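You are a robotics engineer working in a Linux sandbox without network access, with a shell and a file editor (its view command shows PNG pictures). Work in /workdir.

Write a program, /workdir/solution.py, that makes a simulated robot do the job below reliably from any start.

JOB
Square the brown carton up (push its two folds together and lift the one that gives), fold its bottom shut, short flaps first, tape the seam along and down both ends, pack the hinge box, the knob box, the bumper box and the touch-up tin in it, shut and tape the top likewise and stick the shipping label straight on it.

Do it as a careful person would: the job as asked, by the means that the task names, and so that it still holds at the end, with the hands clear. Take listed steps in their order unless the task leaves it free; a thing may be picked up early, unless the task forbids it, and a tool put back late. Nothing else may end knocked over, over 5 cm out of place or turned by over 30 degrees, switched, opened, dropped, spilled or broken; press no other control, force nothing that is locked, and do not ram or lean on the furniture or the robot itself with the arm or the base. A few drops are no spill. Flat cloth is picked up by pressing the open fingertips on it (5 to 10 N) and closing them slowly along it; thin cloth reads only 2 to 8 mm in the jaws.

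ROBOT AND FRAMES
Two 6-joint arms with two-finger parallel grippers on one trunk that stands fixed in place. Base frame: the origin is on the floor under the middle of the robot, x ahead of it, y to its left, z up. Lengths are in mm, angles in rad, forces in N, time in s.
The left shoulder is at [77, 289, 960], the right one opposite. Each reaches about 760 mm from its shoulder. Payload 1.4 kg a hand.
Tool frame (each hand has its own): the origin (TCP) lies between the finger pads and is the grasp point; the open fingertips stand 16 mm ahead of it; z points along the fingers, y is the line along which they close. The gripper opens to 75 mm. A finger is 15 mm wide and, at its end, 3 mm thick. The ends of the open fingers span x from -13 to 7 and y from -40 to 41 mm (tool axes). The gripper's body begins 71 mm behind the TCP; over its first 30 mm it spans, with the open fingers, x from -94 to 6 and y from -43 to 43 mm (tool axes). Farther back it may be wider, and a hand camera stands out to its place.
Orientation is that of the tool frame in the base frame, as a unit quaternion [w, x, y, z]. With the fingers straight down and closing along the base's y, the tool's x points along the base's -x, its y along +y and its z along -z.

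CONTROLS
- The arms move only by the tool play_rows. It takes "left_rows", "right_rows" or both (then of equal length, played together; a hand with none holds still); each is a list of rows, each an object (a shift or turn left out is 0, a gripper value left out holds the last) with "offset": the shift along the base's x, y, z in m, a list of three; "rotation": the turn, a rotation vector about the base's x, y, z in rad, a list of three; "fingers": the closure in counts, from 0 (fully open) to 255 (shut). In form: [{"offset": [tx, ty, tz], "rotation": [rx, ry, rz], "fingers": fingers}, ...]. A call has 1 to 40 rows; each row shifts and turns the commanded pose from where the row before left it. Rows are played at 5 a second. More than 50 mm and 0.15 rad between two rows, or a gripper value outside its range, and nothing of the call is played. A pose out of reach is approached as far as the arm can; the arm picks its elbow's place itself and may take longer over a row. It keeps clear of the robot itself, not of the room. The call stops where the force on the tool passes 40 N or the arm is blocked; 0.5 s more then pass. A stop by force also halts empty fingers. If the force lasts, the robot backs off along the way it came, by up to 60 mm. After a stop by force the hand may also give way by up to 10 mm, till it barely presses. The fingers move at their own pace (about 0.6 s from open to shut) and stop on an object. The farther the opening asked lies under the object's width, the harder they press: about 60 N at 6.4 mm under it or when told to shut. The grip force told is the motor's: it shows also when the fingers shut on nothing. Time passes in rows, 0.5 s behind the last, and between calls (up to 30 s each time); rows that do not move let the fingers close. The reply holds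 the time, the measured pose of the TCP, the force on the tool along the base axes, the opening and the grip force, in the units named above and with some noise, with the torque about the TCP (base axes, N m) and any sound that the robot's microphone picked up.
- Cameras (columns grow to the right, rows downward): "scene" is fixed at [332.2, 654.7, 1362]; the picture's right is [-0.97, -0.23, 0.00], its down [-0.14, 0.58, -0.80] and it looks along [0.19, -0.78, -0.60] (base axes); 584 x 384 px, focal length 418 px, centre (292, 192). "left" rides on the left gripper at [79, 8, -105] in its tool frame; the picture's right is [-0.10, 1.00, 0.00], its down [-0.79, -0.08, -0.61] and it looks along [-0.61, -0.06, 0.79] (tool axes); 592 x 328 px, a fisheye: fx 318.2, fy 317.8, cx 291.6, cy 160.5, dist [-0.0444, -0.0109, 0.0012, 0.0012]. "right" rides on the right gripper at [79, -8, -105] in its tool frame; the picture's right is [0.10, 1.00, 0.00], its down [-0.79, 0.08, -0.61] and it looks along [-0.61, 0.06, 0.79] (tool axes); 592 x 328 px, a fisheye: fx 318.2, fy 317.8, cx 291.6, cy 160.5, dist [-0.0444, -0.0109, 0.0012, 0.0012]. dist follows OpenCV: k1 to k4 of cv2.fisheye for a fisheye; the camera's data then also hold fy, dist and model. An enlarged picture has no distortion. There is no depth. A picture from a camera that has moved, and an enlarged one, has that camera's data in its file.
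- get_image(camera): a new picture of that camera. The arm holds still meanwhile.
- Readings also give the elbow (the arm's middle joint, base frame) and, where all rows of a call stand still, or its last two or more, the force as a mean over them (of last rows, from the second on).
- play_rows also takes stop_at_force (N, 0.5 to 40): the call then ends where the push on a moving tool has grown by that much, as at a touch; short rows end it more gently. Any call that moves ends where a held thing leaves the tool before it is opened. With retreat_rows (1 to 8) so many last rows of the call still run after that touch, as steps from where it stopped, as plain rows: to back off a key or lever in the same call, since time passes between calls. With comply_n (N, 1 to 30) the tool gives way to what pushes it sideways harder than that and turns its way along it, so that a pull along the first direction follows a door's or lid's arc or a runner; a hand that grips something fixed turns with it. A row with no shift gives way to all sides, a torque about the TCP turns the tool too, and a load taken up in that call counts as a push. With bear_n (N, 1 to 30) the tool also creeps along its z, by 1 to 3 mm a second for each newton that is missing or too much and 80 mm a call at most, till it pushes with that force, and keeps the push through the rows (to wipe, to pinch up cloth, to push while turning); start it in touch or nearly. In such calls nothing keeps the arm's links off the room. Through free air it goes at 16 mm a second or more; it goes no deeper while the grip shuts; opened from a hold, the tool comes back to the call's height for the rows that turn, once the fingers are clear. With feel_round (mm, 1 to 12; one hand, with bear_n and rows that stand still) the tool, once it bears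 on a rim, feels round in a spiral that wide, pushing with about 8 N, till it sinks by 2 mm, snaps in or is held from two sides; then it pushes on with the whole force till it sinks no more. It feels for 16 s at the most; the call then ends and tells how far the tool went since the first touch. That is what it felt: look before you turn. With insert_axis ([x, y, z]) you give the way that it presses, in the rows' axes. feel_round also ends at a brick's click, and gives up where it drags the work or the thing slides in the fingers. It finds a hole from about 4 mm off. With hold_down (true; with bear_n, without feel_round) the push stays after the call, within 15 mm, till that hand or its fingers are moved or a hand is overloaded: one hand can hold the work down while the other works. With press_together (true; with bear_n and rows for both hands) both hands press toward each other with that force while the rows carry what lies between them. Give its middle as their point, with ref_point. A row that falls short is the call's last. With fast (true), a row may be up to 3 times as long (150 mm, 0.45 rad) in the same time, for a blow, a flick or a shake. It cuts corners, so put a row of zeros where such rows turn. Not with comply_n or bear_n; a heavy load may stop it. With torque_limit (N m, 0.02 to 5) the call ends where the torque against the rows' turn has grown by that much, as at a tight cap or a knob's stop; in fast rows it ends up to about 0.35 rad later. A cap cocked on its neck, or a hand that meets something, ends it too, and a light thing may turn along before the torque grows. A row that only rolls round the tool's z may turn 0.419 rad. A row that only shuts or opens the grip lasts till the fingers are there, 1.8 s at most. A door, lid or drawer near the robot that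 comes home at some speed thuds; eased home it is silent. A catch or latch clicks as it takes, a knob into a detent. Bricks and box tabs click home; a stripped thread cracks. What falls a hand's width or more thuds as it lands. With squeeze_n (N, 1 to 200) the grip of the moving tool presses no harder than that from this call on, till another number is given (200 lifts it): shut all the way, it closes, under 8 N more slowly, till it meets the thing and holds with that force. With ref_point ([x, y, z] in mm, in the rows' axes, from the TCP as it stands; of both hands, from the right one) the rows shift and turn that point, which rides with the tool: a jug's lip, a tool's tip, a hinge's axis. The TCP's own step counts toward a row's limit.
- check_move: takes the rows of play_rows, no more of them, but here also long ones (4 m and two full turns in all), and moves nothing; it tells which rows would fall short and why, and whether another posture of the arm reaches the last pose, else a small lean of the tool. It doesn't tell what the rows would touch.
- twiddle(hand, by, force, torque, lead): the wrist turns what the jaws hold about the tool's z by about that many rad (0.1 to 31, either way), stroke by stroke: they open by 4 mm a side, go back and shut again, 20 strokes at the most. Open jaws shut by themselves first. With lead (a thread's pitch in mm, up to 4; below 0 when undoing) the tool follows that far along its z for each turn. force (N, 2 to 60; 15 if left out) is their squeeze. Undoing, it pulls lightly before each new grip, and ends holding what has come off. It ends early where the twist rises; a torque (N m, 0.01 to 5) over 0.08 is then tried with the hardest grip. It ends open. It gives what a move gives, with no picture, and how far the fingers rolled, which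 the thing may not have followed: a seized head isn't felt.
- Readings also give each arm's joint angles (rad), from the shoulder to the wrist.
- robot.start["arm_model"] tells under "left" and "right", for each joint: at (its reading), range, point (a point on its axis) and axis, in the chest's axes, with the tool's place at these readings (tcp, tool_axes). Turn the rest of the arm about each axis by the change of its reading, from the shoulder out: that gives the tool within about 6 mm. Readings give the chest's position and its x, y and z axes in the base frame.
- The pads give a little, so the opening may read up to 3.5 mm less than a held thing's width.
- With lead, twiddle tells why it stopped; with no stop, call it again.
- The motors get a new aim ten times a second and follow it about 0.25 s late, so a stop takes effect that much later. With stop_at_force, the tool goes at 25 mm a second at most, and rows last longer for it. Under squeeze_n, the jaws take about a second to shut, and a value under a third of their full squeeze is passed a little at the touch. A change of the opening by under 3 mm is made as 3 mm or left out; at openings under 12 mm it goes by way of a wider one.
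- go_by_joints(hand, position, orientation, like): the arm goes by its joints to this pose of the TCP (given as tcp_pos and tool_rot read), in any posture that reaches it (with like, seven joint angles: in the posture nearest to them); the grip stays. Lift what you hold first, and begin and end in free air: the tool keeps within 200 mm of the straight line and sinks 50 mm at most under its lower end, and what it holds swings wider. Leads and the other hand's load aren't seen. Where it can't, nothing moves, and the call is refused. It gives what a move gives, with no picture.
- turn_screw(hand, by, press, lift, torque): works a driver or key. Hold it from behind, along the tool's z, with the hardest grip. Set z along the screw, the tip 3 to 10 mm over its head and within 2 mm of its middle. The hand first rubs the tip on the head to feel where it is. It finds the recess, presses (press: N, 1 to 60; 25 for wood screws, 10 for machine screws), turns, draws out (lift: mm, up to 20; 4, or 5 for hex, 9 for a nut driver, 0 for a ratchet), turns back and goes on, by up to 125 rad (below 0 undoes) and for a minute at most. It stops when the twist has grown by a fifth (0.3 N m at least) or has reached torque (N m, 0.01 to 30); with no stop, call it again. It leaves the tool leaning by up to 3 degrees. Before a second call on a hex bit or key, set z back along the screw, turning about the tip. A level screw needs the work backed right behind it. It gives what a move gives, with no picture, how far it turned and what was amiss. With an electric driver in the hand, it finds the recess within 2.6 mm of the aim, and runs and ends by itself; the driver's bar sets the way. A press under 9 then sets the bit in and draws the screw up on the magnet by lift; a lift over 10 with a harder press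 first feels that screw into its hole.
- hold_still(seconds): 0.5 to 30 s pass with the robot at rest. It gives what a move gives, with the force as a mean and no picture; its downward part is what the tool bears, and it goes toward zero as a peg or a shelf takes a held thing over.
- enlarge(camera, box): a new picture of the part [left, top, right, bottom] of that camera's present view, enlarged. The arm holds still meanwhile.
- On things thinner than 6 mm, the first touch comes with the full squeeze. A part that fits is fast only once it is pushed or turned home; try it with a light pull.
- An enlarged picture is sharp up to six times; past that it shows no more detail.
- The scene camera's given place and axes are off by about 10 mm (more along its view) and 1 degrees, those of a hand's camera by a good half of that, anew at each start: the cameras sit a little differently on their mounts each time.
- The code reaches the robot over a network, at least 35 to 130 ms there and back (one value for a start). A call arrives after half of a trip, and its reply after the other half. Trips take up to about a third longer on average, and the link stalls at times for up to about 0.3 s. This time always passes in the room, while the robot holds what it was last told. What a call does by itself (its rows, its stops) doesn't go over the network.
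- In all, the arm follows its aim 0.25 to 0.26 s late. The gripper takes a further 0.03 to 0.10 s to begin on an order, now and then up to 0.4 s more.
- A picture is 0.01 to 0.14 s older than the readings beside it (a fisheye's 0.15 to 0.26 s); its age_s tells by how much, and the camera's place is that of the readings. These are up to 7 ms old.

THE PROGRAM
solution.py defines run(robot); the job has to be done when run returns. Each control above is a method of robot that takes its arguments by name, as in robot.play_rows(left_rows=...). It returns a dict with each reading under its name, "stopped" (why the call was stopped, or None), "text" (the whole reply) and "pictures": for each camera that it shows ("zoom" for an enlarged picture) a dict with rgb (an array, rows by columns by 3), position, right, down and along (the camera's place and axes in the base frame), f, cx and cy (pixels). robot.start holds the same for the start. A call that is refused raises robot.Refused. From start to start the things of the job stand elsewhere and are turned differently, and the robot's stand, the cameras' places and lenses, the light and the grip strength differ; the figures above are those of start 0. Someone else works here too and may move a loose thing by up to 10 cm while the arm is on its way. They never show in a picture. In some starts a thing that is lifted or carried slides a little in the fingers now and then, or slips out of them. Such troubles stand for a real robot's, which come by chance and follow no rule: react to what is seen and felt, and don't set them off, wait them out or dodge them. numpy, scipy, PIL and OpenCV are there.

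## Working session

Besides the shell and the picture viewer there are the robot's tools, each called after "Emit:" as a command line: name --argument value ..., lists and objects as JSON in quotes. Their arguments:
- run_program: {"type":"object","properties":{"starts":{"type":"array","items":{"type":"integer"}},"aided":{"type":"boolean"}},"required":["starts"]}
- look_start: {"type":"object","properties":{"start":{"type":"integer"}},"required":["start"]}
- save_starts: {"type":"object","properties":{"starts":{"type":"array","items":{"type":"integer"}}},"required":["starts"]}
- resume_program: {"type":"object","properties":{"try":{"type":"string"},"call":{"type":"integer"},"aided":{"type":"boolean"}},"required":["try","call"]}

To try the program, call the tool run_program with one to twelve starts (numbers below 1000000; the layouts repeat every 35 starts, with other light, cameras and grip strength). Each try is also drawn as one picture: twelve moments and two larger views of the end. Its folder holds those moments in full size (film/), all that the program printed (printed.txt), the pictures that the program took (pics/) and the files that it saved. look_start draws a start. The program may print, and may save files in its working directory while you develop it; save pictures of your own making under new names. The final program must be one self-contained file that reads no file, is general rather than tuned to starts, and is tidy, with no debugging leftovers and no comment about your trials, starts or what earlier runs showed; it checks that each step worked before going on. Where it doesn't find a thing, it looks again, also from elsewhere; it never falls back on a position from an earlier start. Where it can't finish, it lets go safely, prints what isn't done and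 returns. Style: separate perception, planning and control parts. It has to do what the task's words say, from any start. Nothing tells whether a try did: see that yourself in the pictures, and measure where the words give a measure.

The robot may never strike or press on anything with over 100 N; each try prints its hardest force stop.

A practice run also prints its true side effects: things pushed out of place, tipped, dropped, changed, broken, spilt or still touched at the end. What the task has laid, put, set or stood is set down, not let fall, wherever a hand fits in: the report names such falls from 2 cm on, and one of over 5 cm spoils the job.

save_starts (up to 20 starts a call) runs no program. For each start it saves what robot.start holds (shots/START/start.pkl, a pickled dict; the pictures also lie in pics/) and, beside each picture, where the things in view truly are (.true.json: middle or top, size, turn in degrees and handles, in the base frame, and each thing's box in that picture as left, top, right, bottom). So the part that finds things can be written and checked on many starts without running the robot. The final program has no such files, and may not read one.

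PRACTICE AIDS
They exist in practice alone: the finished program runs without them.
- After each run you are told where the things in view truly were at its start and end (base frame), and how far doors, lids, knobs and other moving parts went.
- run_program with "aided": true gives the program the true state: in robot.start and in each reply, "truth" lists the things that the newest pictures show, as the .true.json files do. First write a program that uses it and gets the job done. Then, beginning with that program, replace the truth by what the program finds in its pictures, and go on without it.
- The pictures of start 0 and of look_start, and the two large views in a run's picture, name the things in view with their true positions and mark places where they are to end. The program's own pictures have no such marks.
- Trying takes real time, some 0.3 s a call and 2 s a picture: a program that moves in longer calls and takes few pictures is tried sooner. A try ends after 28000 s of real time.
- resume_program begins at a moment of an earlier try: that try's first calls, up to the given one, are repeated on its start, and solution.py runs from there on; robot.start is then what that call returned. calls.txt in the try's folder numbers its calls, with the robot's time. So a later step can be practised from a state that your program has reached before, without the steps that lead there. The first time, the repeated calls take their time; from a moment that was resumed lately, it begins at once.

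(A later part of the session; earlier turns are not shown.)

```bash
cd /workdir && cat src/00_base.py src/10_arm.py src/20_things.py
```

```text
"""Erect, tape, pack, close and label a carton with two soft arms."""
import copy
import functools
import itertools

import cv2
import numpy as np
from scipy import ndimage
from scipy.spatial.distance import cdist
from scipy.spatial.transform import Rotation, Slerp

# ----------------------------------------------------------------------------
# Geometry
# ----------------------------------------------------------------------------

EX, EY, EZ = np.eye(3)


class Failure(Exception):
    """A step did not work and could not be put right."""


def vec(*values):
    return np.array(values, float)


def unit(v):
    v = np.asarray(v, float)
    return v / np.linalg.norm(v)


def cross(a, b):
    return a[..., [1, 2, 0]] * b[..., [2, 0, 1]] - a[..., [2, 0, 1]] * b[..., [1, 2, 0]]


def turn(rotvec):
    return cv2.Rodrigues(np.array(rotvec, float))[0]


def turn_vector(matrix):
    return Rotation.from_matrix(matrix).as_rotvec()


def rx(degrees):
    return turn(EX * np.radians(degrees))


def ry(degrees):
    return turn(EY * np.radians(degrees))


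def rz(degrees):
    return turn(EZ * np.radians(degrees))


def sind(degrees):
    return np.sin(np.radians(degrees))


def cosd(degrees):
    return np.cos(np.radians(degrees))


def wrap(degrees, period=360.0):
    return (degrees + period / 2) % period - period / 2


class Pose:
    """A rigid frame: origin p (mm) and axes R (columns)."""

    def __init__(self, p=(0, 0, 0), R=None):
        self.p = np.array(p, float)
        self.R = np.eye(3) if R is None else np.array(R, float)

    def __matmul__(self, other):
        return Pose(self.p + self.R @ other.p, self.R @ other.R)

    def __call__(self, points):
        return np.asarray(points, float) @ self.R.T + self.p

    def inverse(self):
        return Pose(-self.R.T @ self.p, self.R.T)

    def shifted(self, offset):
        return Pose(self.p + offset, self.R)

    def blend(self, other, t):
        return Pose(self.p + t * (other.p - self.p), turn(t * turn_vector(other.R @ self.R.T)) @ self.R)

    def gap(self, other):
        """Distance (mm) and angle (rad) to another frame."""
        return np.linalg.norm(other.p - self.p), np.linalg.norm(turn_vector(other.R @ self.R.T))

    @property
    def yaw(self):
        return np.degrees(np.arctan2(self.R[1, 0], self.R[0, 0]))


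def axes(z, y):
    """Tool axes with the fingers along z, closing as nearly as may be along y."""
    z = unit(z)
    y = unit(np.asarray(y, float) - z * np.dot(y, z))
    return np.column_stack([cross(y, z), y, z])


# ----------------------------------------------------------------------------
# Model of the arms
# ----------------------------------------------------------------------------

SIDE = {"left": 1, "right": -1}
OTHER = {"left": "right", "right": "left"}
DOWN = axes(-EZ, EY)
TIP = 16.0
UPPER_ARM, FOREARM, FOREARM_BEND, WRIST, HAND, HAND_OFFSET = 264.0, 252.2, 0.2402, 74.0, 166.3, 44.1
JOINT_RANGE = np.array([[-2.58, 3.02], [-1.536, 2.059], [0.035, 3.054],
                        [-1.536, 1.536], [0.035, 3.107], [-2.059, 2.059]])
JOINT_STIFFNESS = vec(80, 80, 80, 11, 11, 11)
JOINT_LAG = vec(8.3, 10, 10, 20, 17, 13) / 1000
JOINT_LAG_PER_NM = vec(0, 2, 2, 0, 0, 0) / 1000
GEAR_GIVE = vec(2.5, 0.8, 1.3, 5, 7, 6) / 1000
GEAR_PLAY = vec(1.2, 0, 0, 1.2, 1.2, 0.5) / 1000
FINGER_CORNERS = np.array([(6.5, -39.3, 15.5), (6.5, 39.3, 15.5)])


def at_tip(point, R):
    """The tool pose that has the fingertips' middle at a point."""
    return Pose(np.asarray(point, float) - TIP * R[:, 2], R)


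def arm_chain(hand, q):
    """Tool pose, and a point and the axis of each joint, at the joint angles q."""
    side = SIDE[hand]
    out = vec(np.cos(q[0]), -side * np.sin(q[0]), 0)
    across = vec(-out[1], out[0], 0)

    def along(angle):
        return np.sin(angle) * out + np.cos(angle) * EZ

    pitch, swing, roll = q[1] + q[2] + q[3], side * (q[4] - np.pi / 2), -side * q[5]
    z = np.cos(swing) * along(pitch) + np.sin(swing) * across
    x0 = along(pitch + np.pi / 2)
    y0 = np.cos(swing) * across - np.sin(swing) * along(pitch)
    x, y = np.cos(roll) * x0 + np.sin(roll) * y0, np.cos(roll) * y0 - np.sin(roll) * x0
    foot = vec(60, 300 * side, 960)
    shoulder = foot + 20 * out
    elbow = shoulder + UPPER_ARM * along(q[1])
    wrist = elbow + FOREARM * along(q[1] + q[2] - FOREARM_BEND)
    knuckle = wrist + WRIST * along(pitch)
    tool = Pose(knuckle + HAND * z + HAND_OFFSET * x, np.column_stack([x, y, z]))
    return (tool, np.array([foot, shoulder, elbow, wrist, knuckle, knuckle]),
            np.array([-side * EZ, across, across, across, -side * x0, -side * z]))


def arm_joints(hand, tool):
    """Joint angles for a tool pose, and their margin (rad) to the limits; below 0 it is out of reach."""
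    side, z = SIDE[hand], tool.R[:, 2]
    knuckle = tool.p - HAND * z - HAND_OFFSET * tool.R[:, 0] - vec(60, 300 * side, 960)
    heading = np.arctan2(knuckle[1], knuckle[0])
    out = vec(np.cos(heading), np.sin(heading), 0)
    across = vec(-out[1], out[0], 0)
    pitch = np.arctan2(z @ out, z[2]) % (2 * np.pi)
    swing = np.arcsin(np.clip(z @ across, -1, 1))
    reach, height = knuckle @ out - WRIST * np.sin(pitch) - 20, knuckle[2] - WRIST * np.cos(pitch)
    span = np.hypot(reach, height)
    bend = np.arccos(np.clip((span ** 2 - UPPER_ARM ** 2 - FOREARM ** 2) / (2 * UPPER_ARM * FOREARM), -1, 1))
    lean = np.arctan2(reach, height) - np.arctan2(FOREARM * np.sin(bend), UPPER_ARM + FOREARM * np.cos(bend))
    x0 = np.cos(pitch) * out - np.sin(pitch) * EZ
    roll = np.arctan2(-x0 @ tool.R[:, 1], x0 @ tool.R[:, 0])
    q = vec(-side * heading, lean, bend + FOREARM_BEND, pitch - lean - bend - FOREARM_BEND,
            np.pi / 2 + side * swing, -side * roll)
    margin = min((q - JOINT_RANGE[:, 0]).min(), (JOINT_RANGE[:, 1] - q).min(), (UPPER_ARM + FOREARM - span) / 150)
    return q, margin


def joint_torques(hand, q, point, force):
    """Torques (N m) with which the joints exert a force at a point given in the tool frame."""
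    tool, points, joint_axes = arm_chain(hand, q)
    return cross(joint_axes, tool(point) - points) @ force / 1000


def weight_torques(hand, q):
    """Torques (N m) that the arm's own weight puts on the joints."""
    tool, points, joint_axes = arm_chain(hand, q)
    masses = ((1, 1.47, (points[1] + points[2]) / 2), (2, 0.98, (points[2] + points[3]) / 2),
              (3, 0.47, 0.2 * points[3] + 0.8 * points[4] + 55 * SIDE[hand] * joint_axes[4]),
              (4, 0.4, points[4]), (5, 0.7, tool((-34, 0, -86))))
    torques = np.zeros(6)
    for link, mass, centre in masses:
        torques[:link + 1] -= 9.81e-3 * mass * cross(joint_axes, centre - points)[:link + 1, 2]
    return torques


def camera_mount(hand):
    """The hand camera's place in the tool frame, as designed."""
    return Pose(R=rz(5.7 * SIDE[hand])) @ Pose((79.7, 0, -105.1), axes((-0.612, 0, 0.791), (-0.791, 0, -0.612)))


class Build:
    """How one arm differs from its design: its joints' zeros, its seat and its camera's mount."""

    USUAL = np.r_[0, 0.011, -0.005, np.zeros(7), -0.02, np.zeros(7)]
    SPREAD = np.r_[[0.015] * 3, [0.035] * 3, 7, 4, 4, 0.006, 0.008, 0.003, [5] * 3, [0.012] * 3]

    def __init__(self, hand, errors=USUAL):
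        self.hand, self.errors = hand, errors
        foot = vec(60, 300 * SIDE[hand], 960)
        self.seat = Pose(foot + errors[6:9], turn(errors[9:12])) @ Pose(-foot)
        self.mount = camera_mount(hand) @ Pose(errors[12:15], turn(errors[15:18]))

    def twist(self, torques):
        """How far the joints stand from their readings while they bear these torques."""
        return self.errors[:6] + GEAR_GIVE * torques + GEAR_PLAY * np.tanh(torques / 0.03)

    def tool(self, q, torques):
        return self.seat @ arm_chain(self.hand, q + self.twist(torques))[0]

    def joints(self, tool):
        return arm_joints(self.hand, self.seat.inverse() @ tool)


def spheres_along(start, end, radius, count):
    return np.column_stack([np.linspace(start, end, count), np.linspace(*np.broadcast_to(radius, 2), count)])


def placed(pose, spheres):
    return np.column_stack([pose(spheres[:, :3]), spheres[:, 3]])


@functools.lru_cache(None)
def hand_spheres(width):
    """The gripper's bulk in the tool frame, as rows of x, y, z and radius."""
    parts = [spheres_along((-44, 0, -112), (-44, 0, -170), 33, 3), spheres_along((0, 0, -125), (70, 0, -122), 8, 5),
             [(90, 0, -118, 21)]]
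    for side in (-1, 1):
        y = side * width / 2
        parts += [spheres_along((-1, y, 9), (-9, y + side * 6, -62), (7, 15), 5),
                  spheres_along((-14, y, -10), (-68, y + side * 6, -66), (8, 15), 5),
                  spheres_along((-10, side * 28, -86), (-78, side * 28, -86), 18, 4),
                  [(-44 + side * 34, 0, -86, 18)]]
    return np.vstack(parts)


def arm_spheres(hand, q, width, held=()):
    """The bulk of a whole arm in the base frame, with that of a thing held in the tool frame."""
    tool, (_, shoulder, elbow, wrist, knuckle, _), joint_axes = arm_chain(hand, q)
    motor = SIDE[hand] * joint_axes[4]
    crook = elbow + 60 * cross(unit(wrist - elbow), joint_axes[1])
    return np.vstack([placed(tool, np.vstack([hand_spheres(round(width)), *held])),
                      spheres_along(knuckle + 40 * motor, knuckle + 70 * motor, 34, 2),
                      spheres_along(wrist, knuckle + 50 * motor, (42, 34), 3), spheres_along(crook, wrist, 36, 7),
                      spheres_along(shoulder, elbow, 48, 6)])


def sphere_gaps(spheres, others):
    """Distance from each sphere to the nearest of some others."""
    return (cdist(spheres[:, :3], others[:, :3]) - others[:, 3]).min(1) - spheres[:, 3]


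def box_gaps(spheres, boxes):
    """Distance from each sphere to the nearest box; a box is the pose of its middle and its size."""
    middles, turns, sizes = map(np.array, zip(*[(pose.p, pose.R, size) for pose, size in boxes]))
    x, y, z = (np.abs((spheres[:, :3] - middles[:, None]) @ turns) - sizes[:, None] / 2).T
    outside = np.sqrt(np.maximum(x, 0) ** 2 + np.maximum(y, 0) ** 2 + np.maximum(z, 0) ** 2)
    return (outside + np.minimum(np.maximum(np.maximum(x, y), z), 0)).min(1) - spheres[:, 3]


# ----------------------------------------------------------------------------
# Models of the things
# ----------------------------------------------------------------------------

TABLE = 740.0
LENGTH, WIDTH, WALL, FLAP, CARD = 240.0, 170.0, 101.4, 86.0, 3.7
SLOT = 3.5
FLAT = 2.1
FAR, LEFT, NEAR, RIGHT = range(4)
GOODS = {"hinge box": ("blue", (85, 52, 45)), "knob box": ("green", (75, 52, 50)),
         "bumper box": ("yellow", (70, 45, 28)), "touch-up tin": ("red", (54, 54, 36))}


def block(pose, size):
    """A box as a solid: its middle, followed by the half edges that span it."""
    return np.vstack([pose.p, (pose.R * np.asarray(size) / 2).T])


def drum(pose, radius, height):
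    """A cylinder about the pose's z as a solid."""
    angles = np.arange(10) * np.pi / 10
    edges = radius * np.pi / 20 * np.column_stack([np.cos(angles), np.sin(angles), 0 * angles])
    return np.vstack([pose.p, np.vstack([edges, EZ * height / 2]) @ pose.R.T])


def carton_panels(pose, corner=90.0, bottom=(0, 0, 0, 0), top=(0, 0, 0, 0)):
    """Pose and size of the four walls, then the bottom and the top flaps; long and short ones alternate.

    The carton's x runs along its long walls and its z from bottom to top; corner is the angle at the two folds.
    """
    short = vec(cosd(corner), sind(corner), 0)
    walls, flaps = [], {-1: [], 1: []}
    for index, (middle, along) in enumerate(((-short * WIDTH / 2, EX), (EX * LENGTH / 2, short),
                                             (short * WIDTH / 2, -EX), (-EX * LENGTH / 2, -short))):
        span, height = (WIDTH, WALL - 2 * CARD) if index % 2 else (LENGTH, WALL)
        inward = vec(-along[1], along[0], 0)
        middle = middle - inward * CARD / 2
        walls.append((pose @ Pose(middle, np.column_stack([along, inward, EZ])), (span, CARD, height)))
        for end, angle in ((-1, bottom[index]), (1, top[index])):
            up = cosd(angle) * EZ + end * sind(angle) * inward
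            normal = cosd(angle) * inward - end * sind(angle) * EZ
            flap = Pose(middle + end * (EZ * height + up * FLAP) / 2, np.column_stack([along, normal, up]))
            flaps[end].append((pose @ flap, (span - 2 * SLOT, CARD, FLAP)))
    return walls + flaps[-1] + flaps[1]


class Carton:
    """The carton's pose and the angles (degrees) of its corners and of the flaps at its lower and upper end."""

    def __init__(self, pose, corner=90.0, lower=(0, 0, 0, 0), upper=(0, 0, 0, 0)):
        self.pose, self.corner, self.lower, self.upper = pose, corner, vec(*lower), vec(*upper)

    def panels(self):
        return carton_panels(self.pose, self.corner, self.lower, self.upper)

    def moved(self, pose):
        return Carton(pose, self.corner, self.lower, self.upper)

    def folded(self, angles):
        return Carton(self.pose, self.corner, self.lower, [angles.get(k, self.upper[k]) for k in range(4)])

    def on_flap(self, flap, radius, along):
        """A point on an upper flap's outer face, and the way in which it folds."""
        pose = self.panels[8 + flap][0]
        return pose((along, -CARD / 2, radius - FLAP / 2)), pose.R[:, 1]


def lying_carton(x, y, yaw, corner):
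    """Pose of a carton that lies on a long wall with that wall's middle at x, y and its own x at a yaw."""
    R = rz(yaw) @ rx(90)
    return Pose(vec(x, y, TABLE + CARD) + R @ vec(cosd(corner), sind(corner), 0) * WIDTH / 2, R)
```

```bash
cd /workdir && cat src/30_see.py src/35_find.py
```

```text
# ----------------------------------------------------------------------------
# Perception: pictures, colours and outlines
# ----------------------------------------------------------------------------

# A tint is log(red / green) and log(green / blue), taken against the table's grey.
# A colour is a sector of tints: its hue, the spread of hue (degrees), and its least and greatest depth.
COLOURS = {"card": (56, 17, 0.19, 0.62), "tape": (58, 14, 0.58, 9), "red": (10, 20, 0.45, 9),
           "blue": (-130, 28, 0.25, 9), "green": (136, 28, 0.25, 9), "yellow": (81, 8, 0.5, 9)}


class View:
    """One picture, with the camera's lens and its place as read."""

    def __init__(self, picture, camera):
        self.camera, self.rgb = camera, picture["rgb"]
        self.read_pose = Pose(picture["position"], Rotation.from_matrix(
            np.column_stack([picture["right"], picture["down"], picture["along"]])).as_matrix())
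        self.pose = self.read_pose
        self.focal = vec(picture["f"], picture.get("fy", picture["f"]))
        self.centre = vec(picture["cx"], picture["cy"])
        self.angles = np.linspace(0, 1.3, 400)
        if "dist" in picture:
            self.radii = self.angles * np.polyval([*picture["dist"][::-1], 1], self.angles ** 2)
        else:
            self.radii = np.tan(self.angles)
        self.colour = cv2.GaussianBlur(self.rgb.astype(np.float32), (0, 0), 0.7) + 4
        self.tint = -np.diff(np.log(self.colour), axis=2)
        sample = self.tint[::3, ::3][(self.colour[::3, ::3].min(2) > 60) & (self.colour[::3, ::3].max(2) < 250)]
        grey = sample[np.linalg.norm(sample - (0.02, 0.08), axis=1) < 0.19]
        self.tint -= np.median(grey, axis=0) if len(grey) > 50 else (0.02, 0.1)
        self.depth, self.hue = cv2.cartToPolar(self.tint[..., 0], self.tint[..., 1], angleInDegrees=True)
        self.hidden = np.zeros(self.depth.shape, np.uint8)
        self.posture = None

    def project(self, points):
        local = self.pose.inverse()(np.atleast_2d(points))
        off = np.hypot(local[:, 0], local[:, 1]) + 1e-9
        radius = np.interp(np.arctan2(off, local[:, 2]), self.angles, self.radii)
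        return self.centre + self.focal * local[:, :2] * (radius / off)[:, None]

    def rays(self, pixels):
        """Unit directions of pixels, in the camera's axes."""
        plane = (np.atleast_2d(pixels) - self.centre) / self.focal
        radius = np.hypot(*plane.T) + 1e-9
        angle = np.interp(radius, self.radii, self.angles)
        return np.column_stack([plane * (np.sin(angle) / radius)[:, None], np.cos(angle)])

    def hide(self, spheres):
        """Mark what lies behind spheres as not seen."""
        local = self.pose.inverse()(spheres[:, :3])
        for pixel, point, radius in zip(self.project(spheres[:, :3]), local, spheres[:, 3]):
            if point[2] > radius:
                size = self.focal[0] * radius / np.linalg.norm(point)
                cv2.circle(self.hidden, tuple(map(int, pixel)), int(size * 1.1), 1, -1)

    def hide_fingers(self, tool, width, margin):
        """Mark the hand's own fingers and body, and some pixels round them, as not seen."""
        body = list(itertools.product((-94, -20), np.linspace(-60, 60, 7), (-57, -100)))
        fingers = [[(x, side * (width / 2 + y), z) for z, xs, ys in ((16, (6.5, -9), (0, 3.5)), (-30, (6.5, -55), (0, 10)),
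                                                                     (-66, (6.5, -94), (0, 29))) for x in xs for y in ys]
                   for side in (-1, 1)]
        for points in fingers + [body]:
            hull = cv2.convexHull(self.project(tool(points)).astype(np.int32))
            cv2.fillConvexPoly(self.hidden, hull, 1)
            cv2.polylines(self.hidden, [hull], True, 1, 2 * margin)

    def patch(self, colour, solids, reach):
        """The blots of a colour that lie mostly within some mm of the solids."""
        mask = self.mask(colour).astype(np.uint8)
        mask = cv2.morphologyEx(mask, cv2.MORPH_OPEN, np.ones((3, 3))) if colour == "card" else mask
        count, labels = cv2.connectedComponents(mask)
        rows, columns = (index[::7] for index in np.nonzero(mask))
        near = ray_gaps(self.pose.p, self.rays(np.column_stack([columns, rows])) @ self.pose.R.T, solids) < reach
        return (np.bincount(labels[rows, columns], near - 0.5, count) > 0)[labels]

    def mask(self, colour):
        hue, spread, least, most = COLOURS[colour]
        return (np.abs(wrap(self.hue - hue)) < spread) & (self.depth > least) & (self.depth < most)

    def outline(self, mask, spacing=4):
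        """Pixels on a mask's border where it stands against plain, light ground."""
        soft = cv2.GaussianBlur(mask.astype(np.float32), (0, 0), 1.5)
        contours, _ = cv2.findContours((soft > 0.5).astype(np.uint8), cv2.RETR_LIST, cv2.CHAIN_APPROX_NONE)
        points = np.vstack([c[::spacing, 0] for c in contours if len(c) > 25] + [np.zeros((0, 2))])
        outward = np.column_stack([sampled(soft, points - step) - sampled(soft, points + step) for step in np.eye(2)])
        outward /= np.linalg.norm(outward, axis=1, keepdims=True) + 1e-9
        depths = np.array([sampled(self.depth, points + k * outward) for k in range(-2, 5)])
        share = np.clip((depths[:6] - depths[6]) / np.maximum(depths[0] - depths[6], 0.01), 0, 1)
        light = np.minimum(*[sampled(self.colour[..., 1], points + k * outward) for k in (3, 5)])
        plain = (depths[6] < 0.13) & (depths[0] > 0.27) & (light > 78) & (sampled(self.hidden, points) == 0)
        return (points + (share.sum(0) - 2.5)[:, None] * outward)[plain]


def sampled(image, pixels):
    """An image's values at pixels (column, row); not a number beyond its border."""
    return ndimage.map_coordinates(image, np.asarray(pixels).T[::-1], float, order=1, cval=np.nan)


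def ray_gaps(origins, directions, solids):
    """By how much (mm) each ray passes outside the nearest solid; below 0 it goes through one."""
    gaps = np.full(len(directions), np.inf)
    moments = cross(directions, origins)
    for solid in solids:
        edges, count = solid[1:], len(solid) - 1
        lever = np.abs(cross(solid[0], edges) @ directions.T - edges @ moments.T)
        bulk = np.abs(cross(edges[:, None], edges).reshape(-1, 3) @ directions.T).reshape(count, count, -1).sum(1)
        scale = np.sqrt(np.maximum((edges ** 2).sum(1)[:, None] - (edges @ directions.T) ** 2, 1e-9))
        gaps = np.minimum(gaps, ((lever - bulk) / scale).max(0))
    return gaps


def fit(residuals, guess, spread, scales=(12, 8, 5, 3, 2, 1.5, 1.5), start=None):
    """Robust least squares near a guess, ever stricter; gives the estimate and its uncertainty."""
    guess, spread = np.array(guess, float), np.array(spread, float)
    x = np.zeros(len(guess)) if start is None else (start - guess) / spread
    for scale in scales:
        errors = residuals(guess + x * spread)
        slopes = np.array([residuals(guess + (x + step) * spread) - errors for step in np.eye(len(x)) / 100]) * 100
        weighted = slopes / (1 + (errors / scale) ** 2) ** 2 / (scale + 1) ** 2
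        information = weighted @ slopes.T + np.eye(len(x))
        x = x - np.linalg.solve(information, weighted @ errors + x)
    return guess + x * spread, spread * np.sqrt(np.diag(np.linalg.inv(information)))


# ----------------------------------------------------------------------------
# Perception: finding the things
# ----------------------------------------------------------------------------

CELL = 4.0
GRID = np.dstack(np.meshgrid(np.arange(60, 860, CELL), np.arange(-600, 680, CELL), indexing="ij"))


def table_map(views, colour, height):
    """For each place at a height: the share of the views that show the colour there, less those that show ground."""
    points = np.column_stack([GRID.reshape(-1, 2), np.full(GRID.size // 2, height)])
    votes, seen = np.zeros(len(points)), np.full(len(points), 0.5)
    for view in views:
        ground = (view.depth < 0.13) & (view.colour[..., 1] > 78)
        image = (view.mask(colour).astype(np.float32) - ground) * (view.hidden == 0)
        vote = np.nan_to_num(sampled(image, view.project(points)))
        votes, seen = votes + vote, seen + np.abs(vote)
    return (votes / seen).reshape(GRID.shape[:2]).astype(np.float32)


def best_rectangle(votes, size, step=5):
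    """Place, yaw and mean vote of the rectangle that covers most votes."""
    half = int(np.hypot(*size) / 2 / CELL) + 1
    offsets = np.dstack(np.mgrid[-half:half + 1, -half:half + 1]) * CELL
    found = []
    for yaw in range(-180, 0, step):
        inside = (np.abs(offsets @ rz(yaw)[:2, :2]) < np.divide(size, 2)).all(2)
        score = cv2.filter2D(votes, -1, inside / inside.sum(), borderType=cv2.BORDER_CONSTANT)
        found.append((score.max(), yaw, *GRID.reshape(-1, 2)[score.argmax()]))
    score, yaw, x, y = max(found)
    return vec(x, y), yaw, score


def lying_solids(place, corner=FLAT):
    return [block(*panel) for panel in carton_panels(lying_carton(*place, corner), corner)]


def guess_flat_carton(views):
    """Rough x, y and yaw of the flat carton's lower long wall, or None."""
    middle, yaw, score = best_rectangle(table_map(views, "card", TABLE + 10), (LENGTH + WIDTH, WALL + 2 * FLAP))
    if score < 0.3:
        return None
    darkness = []
    for turned in (yaw, yaw + 180):
        sheet = Pose((*middle, TABLE + 12), rz(turned))
        lines = [sheet([(along, y, 0) for along in range(-62, -8)]) for y in (-115, -95, -75, 75, 95, 115)]
        dips = []
        for view, line in itertools.product(views, lines):
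            pixels = view.project(line)
            if (sampled(view.depth, pixels) > 0.2).all():
                light = sampled(view.colour[..., 1], pixels)
                dips.append((np.minimum(light[:-12], light[12:]) / light[6:-6]).max())
        darkness.append(np.mean(dips + [1]))
    yaw += 180 * int(np.argmax(darkness))
    return vec(*(middle - WIDTH / 2 * vec(cosd(yaw), sind(yaw))), yaw)


def finger_corners(views):
    """Pixels of the two open fingers' corners, from pictures of one hand with changing ground."""
    light = np.percentile([view.colour.max(2) for view in views], 80, axis=0)
    probe = copy.copy(views[0])
    probe.pose = camera_mount(probe.camera)
    corners = []
    for column, row in probe.project(FINGER_CORNERS).astype(int):
        window = light[row - 50:row + 60, column - 45:column + 45]
        dark = window < (np.percentile(window, 3) + np.median(window[:40])) / 2
        labels = cv2.connectedComponents(dark.astype(np.uint8))[1]
        rows, columns = np.nonzero(labels == np.bincount(labels[dark]).argmax())
        corners.append((columns[rows < rows.min() + 4].mean() + column - 45, np.sort(rows)[:5].mean() + row - 50.5))
    return np.array(corners)


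def calibrate(views, place):
    """The arms' errors and the flat carton's place with which all hand pictures agree best, and the misfit."""
    solids = lying_solids(place)
    rays = [view.rays(view.outline(view.patch("card", solids, 30), 7)) for view in views]
    tips = {}
    for hand in SIDE:
        own = [view for view in views if view.camera == hand]
        tips[hand] = own[0].rays(finger_corners(own))

    def residuals(x):
        builds = {hand: Build(hand, errors) for hand, errors in zip(SIDE, x[3:].reshape(2, -1))}
        cameras = [builds[view.camera].tool(*view.posture) @ builds[view.camera].mount for view in views]
        gaps = ray_gaps(np.repeat([camera.p for camera in cameras], list(map(len, rays)), axis=0),
                        np.vstack([ray @ camera.R.T for ray, camera in zip(rays, cameras)]), lying_solids(x[:3]))
        misses = [cross(tips[hand], builds[hand].mount.inverse()(FINGER_CORNERS)) for hand in SIDE]
        return np.r_[gaps, np.tile(np.ravel(misses) / 2, 80)]

    x, _ = fit(residuals, np.r_[place, Build.USUAL, Build.USUAL], np.r_[30, 30, 8, Build.SPREAD, Build.SPREAD],
               (40, 30, 20, 12, 8, 5, 3, 2, 2, 2))
    misfit = np.percentile(np.abs(residuals(x)[:sum(map(len, rays))]), 70)
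    return x[:3], dict(zip(SIDE, x[3:].reshape(2, -1))), misfit


class Eyes:
    """Takes pictures and gives them their true places."""

    def __init__(self, robot, hands):
        self.robot, self.hands = robot, hands
        self.scene_error = Pose()

    def look(self, camera):
        if camera != "scene":
            self.hands.wait(0.5)
        view = View(self.robot.get_image(camera=camera)["pictures"][camera], camera)
        if camera == "scene":
            view.pose = self.scene_error @ view.read_pose
        else:
            arm = self.hands[camera]
            view.posture = (arm.q, arm.torques)
            view.pose = arm.pose @ arm.build.mount
            view.hide_fingers(arm.pose, arm.width, 22 if arm.build.errors is Build.USUAL else 7)
        for hand in SIDE:
            if hand != camera:
                view.hide(self.hands[hand].spheres + (0, 0, 0, 12))
        return view
```

```bash
cd /workdir && cat src/40_plan.py src/50_control.py src/60_job.py src/65_flaps.py
```

```text
# ----------------------------------------------------------------------------
# Planning: free ways for an arm
# ----------------------------------------------------------------------------

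FIXTURES = [(Pose((650, 0, TABLE - 100)), (950, 3000, 200)), (Pose((0, 0, 775)), (240, 900, 200))]


def clearances(spheres, other, obstacles):
    """Distance from each of an arm's spheres to the other arm, the obstacles and the fixtures."""
    return np.minimum(sphere_gaps(spheres, other), box_gaps(spheres, obstacles + FIXTURES))


def ease(arm, pose, other, obstacles):
    """How much room a tool pose leaves to joint limits and obstacles: 1 is plenty, below 0 is too little."""
    q, margin = arm.build.joints(pose)
    spheres = arm.spheres_at(q)
    distance = np.linalg.norm(spheres[:, :3] - pose(arm.contact), axis=1)
    far = distance > 22
    room = clearances(spheres[far], other, obstacles) / np.minimum(20, distance[far] / 6)
    return min(1, margin / 0.25, room.min())


def climb(score, size, step):
    """The numbers near zero with the best score that a random search finds."""
    random = np.random.default_rng(0)
    best = np.zeros(size)
    most = score(best)
    for stride in np.geomspace(step, step / 12, 70 * size):
        if most > 0.95:
            break
        trial = best * random.choice((1, 1, 0.9)) + stride * random.normal(size=size) * random.random()
        value = score(trial)
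        if value > most:
            best, most = trial, value
    return best, most


def leaned(arm, stages):
    """The aims of stages (aim, other arm, obstacles), turned about the contact as little as gives the arm room."""
    def poses(turns):
        blend = np.linspace(turns[:3], turns[-3:], len(stages))
        return [Pose(aim.pose(arm.contact), turn(rotvec) @ aim.pose.R) @ Pose(-arm.contact)
                for rotvec, (aim, *_) in zip(blend, stages)]

    def score(turns):
        eases = [ease(arm, pose, *stage[1:]) for pose, stage in zip(poses(turns), stages)]
        return 0.7 * min(eases) + 0.3 * np.mean(eases) - 0.7 * np.linalg.norm(turns) ** 2

    turns, _ = climb(score, 3 * min(2, len(stages)), 0.4)
    log("  LEAN", arm.hand, np.degrees(turns), [round(float(ease(arm, pose, *stage[1:])), 1) for pose, stage in zip(poses(turns), stages)])
    return [Aim(pose, aim.force, aim.fingers) for pose, (aim, *_) in zip(poses(turns), stages)]


def find_way(arm, other, obstacles, start, goal):
    """Closely spaced joint angles from start to goal that keep an arm clear of all else."""
    def room(q):
        return clearances(arm.spheres_at(q), other, obstacles).min()

    def between(a, b, step):
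        return np.linspace(a, b, int(np.abs((b - a) * (1, 1, 1, 0.6, 0.5, 0.4)).max() / step) + 2)

    def free(a, b):
        return all(room(q) > min(25, *(gap + 25 * np.abs(q - end).max() for end, gap in ends))
                   for q in random.permutation(between(a, b, 0.06)))

    random = np.random.default_rng(0)
    ends = [(q, room(q) - 4) for q in (start, goal)]
    low, high = JOINT_RANGE[:, 0] + (0.1, 0.1, 0.5, 0.1, 0.25, 0.1), JOINT_RANGE[:, 1] - (0.1, 0.1, 0.1, 0.1, 0.25, 0.1)
    for attempt in range(600):
        scatter = random.normal(size=(2, 6)) * min(0.7, attempt / 120)
        lift = vec(0, -1, -0.3, 0.5, 0, 0) * min(0.6, attempt / 15)
        stops = np.clip(np.linspace(start, goal, 9)[[1, 7]] + lift + scatter, low, high)
        legs = [start, *stops, goal] if attempt else [start, goal]
        if all(free(a, b) for a, b in zip(legs, legs[1:])):
            return np.vstack([[start]] + [between(a, b, 0.03)[1:] for a, b in zip(legs, legs[1:])])
    raise Failure(f"there is no free way for the {arm.hand} arm")


def vantage(arm, target, offset, other, obstacles):
    """A tool pose whose camera sees a target above the fingertips, from about an offset away."""
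    sight = Pose(arm.build.mount.p, ry(-22))

    def pose(numbers):
        away = turn(numbers[:3]) @ offset
        return Pose(target + away, axes(-away, EY) @ turn(4 * numbers[3] * EZ)) @ sight.inverse()

    def score(numbers):
        return ease(arm, pose(numbers), other, obstacles) - 3 * np.linalg.norm(numbers[:3]) ** 2

    return pose(climb(score, 4, 0.6)[0])


# ----------------------------------------------------------------------------
# Control
# ----------------------------------------------------------------------------

class Aim:
    """Where a tool is to be, with what force it is to push there, and how its fingers are to stand."""

    def __init__(self, pose, force=(0, 0, 0), fingers=None):
        self.pose, self.force, self.fingers = pose, np.array(force, float), fingers

    def blend(self, other, t):
        return Aim(self.pose.blend(other.pose, t), self.force + t * (other.force - self.force), other.fingers)


class Arm:
    """One arm's readings and command, which leads the aim by the joints' friction and give."""

    def __init__(self, hand, reply):
        self.hand = hand
        self.build = Build(hand)
        self.contact = vec(0, 0, TIP)
        self.load = (vec(0, 0, 0), 0.0)
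        self.held = ()
        self.read(reply)
        self.restart()

    def read(self, reply):
        w, x, y, z = reply[self.hand + "_tool_rot"]
        self.reading = Pose(reply[self.hand + "_tcp_pos"], Rotation.from_quat([x, y, z, w]).as_matrix())
        self.q = arm_joints(self.hand, self.reading)[0]
        self.width = reply[self.hand + "_width"]
        self.force = np.array(reply[self.hand + "_ft_force"], float)

    def restart(self):
        """Go on from where the arm is, as the robot does at the start and after a stop."""
        self.command, self.sense, self.trim = self.reading, np.zeros(6), np.zeros(6)
        self.aim = Aim(self.pose)

    def rebuild(self, errors):
        before = self.pose
        self.build = Build(self.hand, errors)
        self.aim = Aim(self.pose @ before.inverse() @ self.aim.pose)

    @property
    def torques(self):
        """What the gears bear (N m)."""
        return weight_torques(self.hand, self.q) - JOINT_STIFFNESS * (arm_joints(self.hand, self.command)[0] - self.q)

    @property
    def pose(self):
        return self.build.tool(self.q, self.torques)

    @property
    def push(self):
        """The force (N) at the contact, judged by how far the joints trail their command."""
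        friction = self.sense * (JOINT_LAG + JOINT_LAG_PER_NM * np.abs(self.torques))
        effort = JOINT_STIFFNESS * (arm_joints(self.hand, self.command)[0] - self.q - friction)
        effort -= joint_torques(self.hand, self.q, self.load[0], self.load[1] * EZ)
        levers = joint_torques(self.hand, self.q, self.contact, np.eye(3))
        doubt = JOINT_STIFFNESS * JOINT_LAG
        return np.linalg.lstsq(levers / doubt[:, None], effort / doubt, rcond=None)[0]

    @property
    def tip(self):
        return self.pose((0, 0, TIP))

    @property
    def spheres(self):
        return self.spheres_at(self.build.joints(self.pose)[0])

    def spheres_at(self, q):
        return placed(self.build.seat, arm_spheres(self.hand, q, self.width, self.held))

    def joints_for(self, pose):
        q, margin = self.build.joints(pose)
        if margin < -0.05:
            raise Failure(f"the {self.hand} hand cannot reach {pose.p.round()}")
        return q

    def command_for(self, aim):
        """Advance to the next aim and give the pose to command for it."""
        q = self.joints_for(aim.pose)
        self.sense = np.clip(self.sense + (q - self.build.joints(self.aim.pose)[0]) / 0.003, -1, 1)
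        self.aim = aim
        weight = weight_torques(self.hand, q)
        effort = (joint_torques(self.hand, q, self.contact, aim.force)
                  + joint_torques(self.hand, q, self.load[0], self.load[1] * EZ))
        lead = self.sense * (JOINT_LAG + JOINT_LAG_PER_NM * np.abs(effort - weight)) + effort / JOINT_STIFFNESS
        q = q + lead + self.trim - self.build.twist(weight - JOINT_STIFFNESS * lead)
        q = np.clip(q, JOINT_RANGE[:, 0] + 0.03, JOINT_RANGE[:, 1] - 0.03)
        q[2] = max(q[2], FOREARM_BEND + 0.2)
        return arm_chain(self.hand, q)[0]

    def correct(self):
        """Lead the joints on by what they still lack."""
        lack = self.build.joints(self.aim.pose)[0] - self.build.joints(self.pose)[0]
        self.trim = np.clip(self.trim + 0.9 * lack * (self.sense == np.sign(lack)), -0.03, 0.03)
        self.sense = np.where(np.abs(lack) > 0.002, np.sign(lack), self.sense)


class Hands:
    """Moves both arms along aims."""

    def __init__(self, robot):
        self.robot = robot
        self.arms = {hand: Arm(hand, robot.start) for hand in SIDE}
        self.left, self.right = self.arms["left"], self.arms["right"]

    def __getitem__(self, hand):
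        return self.arms[hand]

    def move(self, speed=180.0, rest=0, options=None, **paths):
        """Take each named hand through its aims (or poses) at a speed in mm/s; paths run in step."""
        paths = {hand: [a if isinstance(a, Aim) else Aim(a) for a in (path if isinstance(path, list) else [path])]
                 for hand, path in paths.items()}
        rows = {hand: [] for hand in paths}
        last = {hand: self[hand].aim for hand in paths}
        for index in range(max(map(len, paths.values()))):
            goals = {hand: path[min(index, len(path) - 1)] for hand, path in paths.items()}
            count = 1
            for hand, goal in goals.items():
                distance, angle = last[hand].pose.gap(goal.pose)
                push = np.linalg.norm(goal.force - last[hand].force)
                count = max(count, 5 * max(distance, 250 * angle, 3 * push) / speed, angle / 0.135)
            count = int(np.ceil(count - 1e-6))
            for hand, goal in goals.items():
                rows[hand] += [last[hand].blend(goal, (k + 1) / count) for k in range(count)]
            last = goals
        return self.play({hand: aims + [aims[-1]] * rest for hand, aims in rows.items()}, options or {})

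    def play(self, aims, options):
        """Play one aim a row; False if the robot stopped on the way."""
        rows = {hand: [] for hand in aims}
        for together in zip(*aims.values()):
            commands = {hand: self[hand].command_for(aim) for hand, aim in zip(aims, together)}
            gaps = np.array([self[hand].command.gap(command) for hand, command in commands.items()])
            parts = int(max(1, np.ceil((gaps / (49.0, 0.149)).max())))
            for (hand, command), aim in zip(commands.items(), together):
                arm = self[hand]
                row = {"offset": ((command.p - arm.command.p) / parts / 1000).tolist(),
                       "rotation": (turn_vector(command.R @ arm.command.R.T) / parts).tolist()}
                if aim.fingers is not None:
                    row["fingers"] = int(np.clip(round(255 * (1 - aim.fingers / 75)), 0, 255))
                rows[hand] += [row] * parts
                arm.command = command
        for first in range(0, len(next(iter(rows.values()))), 40):
            reply = self.robot.play_rows(**{hand + "_rows": r[first:first + 40] for hand, r in rows.items()}, **options)
            for arm in self.arms.values():
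                arm.read(reply)
            if "out of reach" in reply["text"]:
                raise Failure("an arm fell short of its way")
            if reply["stopped"]:
                for arm in self.arms.values():
                    arm.restart()
                return False
        return True

    def wait(self, seconds):
        reply = self.robot.hold_still(seconds=seconds)
        for arm in self.arms.values():
            arm.read(reply)

    def settle(self, *hands, within=1.5):
        """Bring free hands to their aims more exactly."""
        self.wait(0.5)
        for _ in range(3):
            off = [hand for hand in hands if np.linalg.norm(
                self[hand].pose(self[hand].contact) - self[hand].aim.pose(self[hand].contact)) > within]
            if not off:
                return
            for hand in off:
                self[hand].correct()
            self.play({hand: [self[hand].aim] * 2 for hand in off}, {})

    def travel(self, hand, goal, obstacles, fingers=None, speed=230.0):
        """Take a hand to a pose along a way that keeps clear of the obstacles and the other arm."""
        arm = self[hand]
        way = find_way(arm, self[OTHER[hand]].spheres, obstacles,
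                       arm.build.joints(arm.aim.pose)[0], arm.joints_for(goal))
        poses = [arm.build.seat @ arm_chain(hand, q)[0] for q in way]
        steps = [max(np.multiply(a.gap(b), (1, 340))) for a, b in zip(poses, poses[1:])]
        along = np.cumsum([0] + steps)
        strides = np.cumsum([0.5] + [1] * int(along[-1] * 5 / speed - 0.8) + [0.7, 0.4, 0.2])
        marks = np.interp(strides[:-1] / strides[-1] * along[-1], along, range(len(poses)))
        path = [poses[int(mark)].blend(poses[int(mark) + 1], mark % 1) for mark in marks] + [goal]
        arm.trim = np.zeros(6)
        if not self.play({hand: [Aim(pose, fingers=fingers) for pose in path + [goal]]}, {}):
            raise Failure(f"the {hand} arm met something on its way")

    def grip(self, squeeze=200.0, **widths):
        """Set the opening (mm) of the named hands."""
        aims = {hand: [Aim(self[hand].aim.pose, self[hand].aim.force, width)] * 3 for hand, width in widths.items()}
        return self.play(aims, {"squeeze_n": squeeze})


# ----------------------------------------------------------------------------
# The job
# ----------------------------------------------------------------------------

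SURVEY = {"left": [(0.6, 0.34, 1.73, 1.25, 1.26, 0.25), (-0.47, 0.4, 2.34, 0.97, 0.55, 1.07),
                   (0.35, -0.03, 1.05, 1.14, 1.19, 1.76), (0.6, -0.22, 2.32, 0.59, 2.11, -0.25),
                   (0.47, 0.46, 1.67, 1.36, 2.2, -1.28), (0.33, 0.17, 2.08, 0.23, 1.17, -1.85),
                   (-0.16, 0.32, 1.7, 1.14, 1.34, -1.42), (-0.36, 0.01, 1.32, 1.27, 1.83, -1.03)],
          "right": [(-0.16, -0.13, 2.57, 0.03, 0.38, 1.82), (0.46, 1.12, 0.93, 1.39, 0.45, 1.79),
                    (-0.35, 0.34, 2.4, 1.16, 0.47, 0.67), (0.78, 0.45, 1.67, 1.12, 1.83, 0.46),
                    (0.58, -0.11, 1.57, 0.72, 2.22, -0.9), (0.8, 0.5, 1.77, 0.78, 2.04, -1.66),
                    (0.12, 0.32, 1.92, 0.57, 0.86, -1.27), (-0.32, 0.71, 1.41, 1.21, 0.6, -1.81)]}
REST = {"left": (-0.35, -0.25, 1.75, 1.3, 1.4, -0.3), "right": (-0.1, -0.25, 1.75, 1.3, 1.5, -0.1)}


class Job:
    """What the steps share: the hands, the eyes and where the things are."""

    def __init__(self, robot):
        self.hands = Hands(robot)
        self.eyes = Eyes(robot, self.hands)
        self.obstacles = {"things": (Pose((600, 0, TABLE)), (900, 1500, 170)),
                          "leaflet": (Pose((760, 250, 900), ry(20)), (150, 700, 500))}
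        self.place = self.carton = None

    def boxes(self, carton=None):
        carton = carton or self.carton
        return list(self.obstacles.values()) + (carton.panels if carton else [])

    def travel(self, hand, goal, fingers=None, **options):
        self.hands.travel(hand, goal, self.boxes(), fingers, **options)

    def take_posture(self, hand, q):
        self.travel(hand, self.hands[hand].build.seat @ arm_chain(hand, q)[0], 75)

    def rest(self, hand):
        self.take_posture(hand, REST[hand])


def survey(job):
    """Look at the flat carton from many postures, to learn where it is and how the arms are built."""
    views = []
    job.rest("right")
    for hand in SIDE:
        for q in SURVEY[hand] + [REST[hand]]:
            job.take_posture(hand, q)
            views.append(job.eyes.look(hand))
    place = guess_flat_carton(views)
    if place is None:
        raise Failure("no flat carton is to be seen")
    job.place, errors, misfit = calibrate(views, place)
    for hand in SIDE:
        job.hands[hand].rebuild(errors[hand])
    for view in views:
        build = job.hands[view.camera].build
        view.pose = build.tool(*view.posture) @ build.mount
    log("CAL", job.place, misfit, *[(e / Build.SPREAD) for e in errors.values()])
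    return views


def fold_aims(job, hand, flap, angles, radius, along, leans, torque, partner=None):
    """Aims that take a closed fingertip round with an upper flap; leans are the tool's axes at some of the angles."""
    arm, other = job.hands[hand], job.hands[OTHER[hand]]
    stages = []
    for index, angle in enumerate(angles):
        carton = job.carton.folded({flap: max(angle, job.carton.upper[flap])})
        point, way = job.carton.folded({flap: angle}).on_flap(flap, radius, along)
        R = Slerp(list(leans), Rotation.from_matrix(list(leans.values())))(np.clip(angle, min(leans), max(leans)))
        push = way * 1000 * torque / radius * np.clip((angle - job.carton.upper[flap]) / 20, 0, 1)
        aim = Aim(Pose(point, R.as_matrix()) @ Pose(-arm.contact), push)
        spheres = other.spheres_at(other.joints_for(partner[index].pose)) if partner else other.spheres
        stages.append((aim, spheres, job.boxes(carton)))
    return leaned(arm, stages)


def slack(aims):
    return [Aim(aim.pose) for aim in aims]
```

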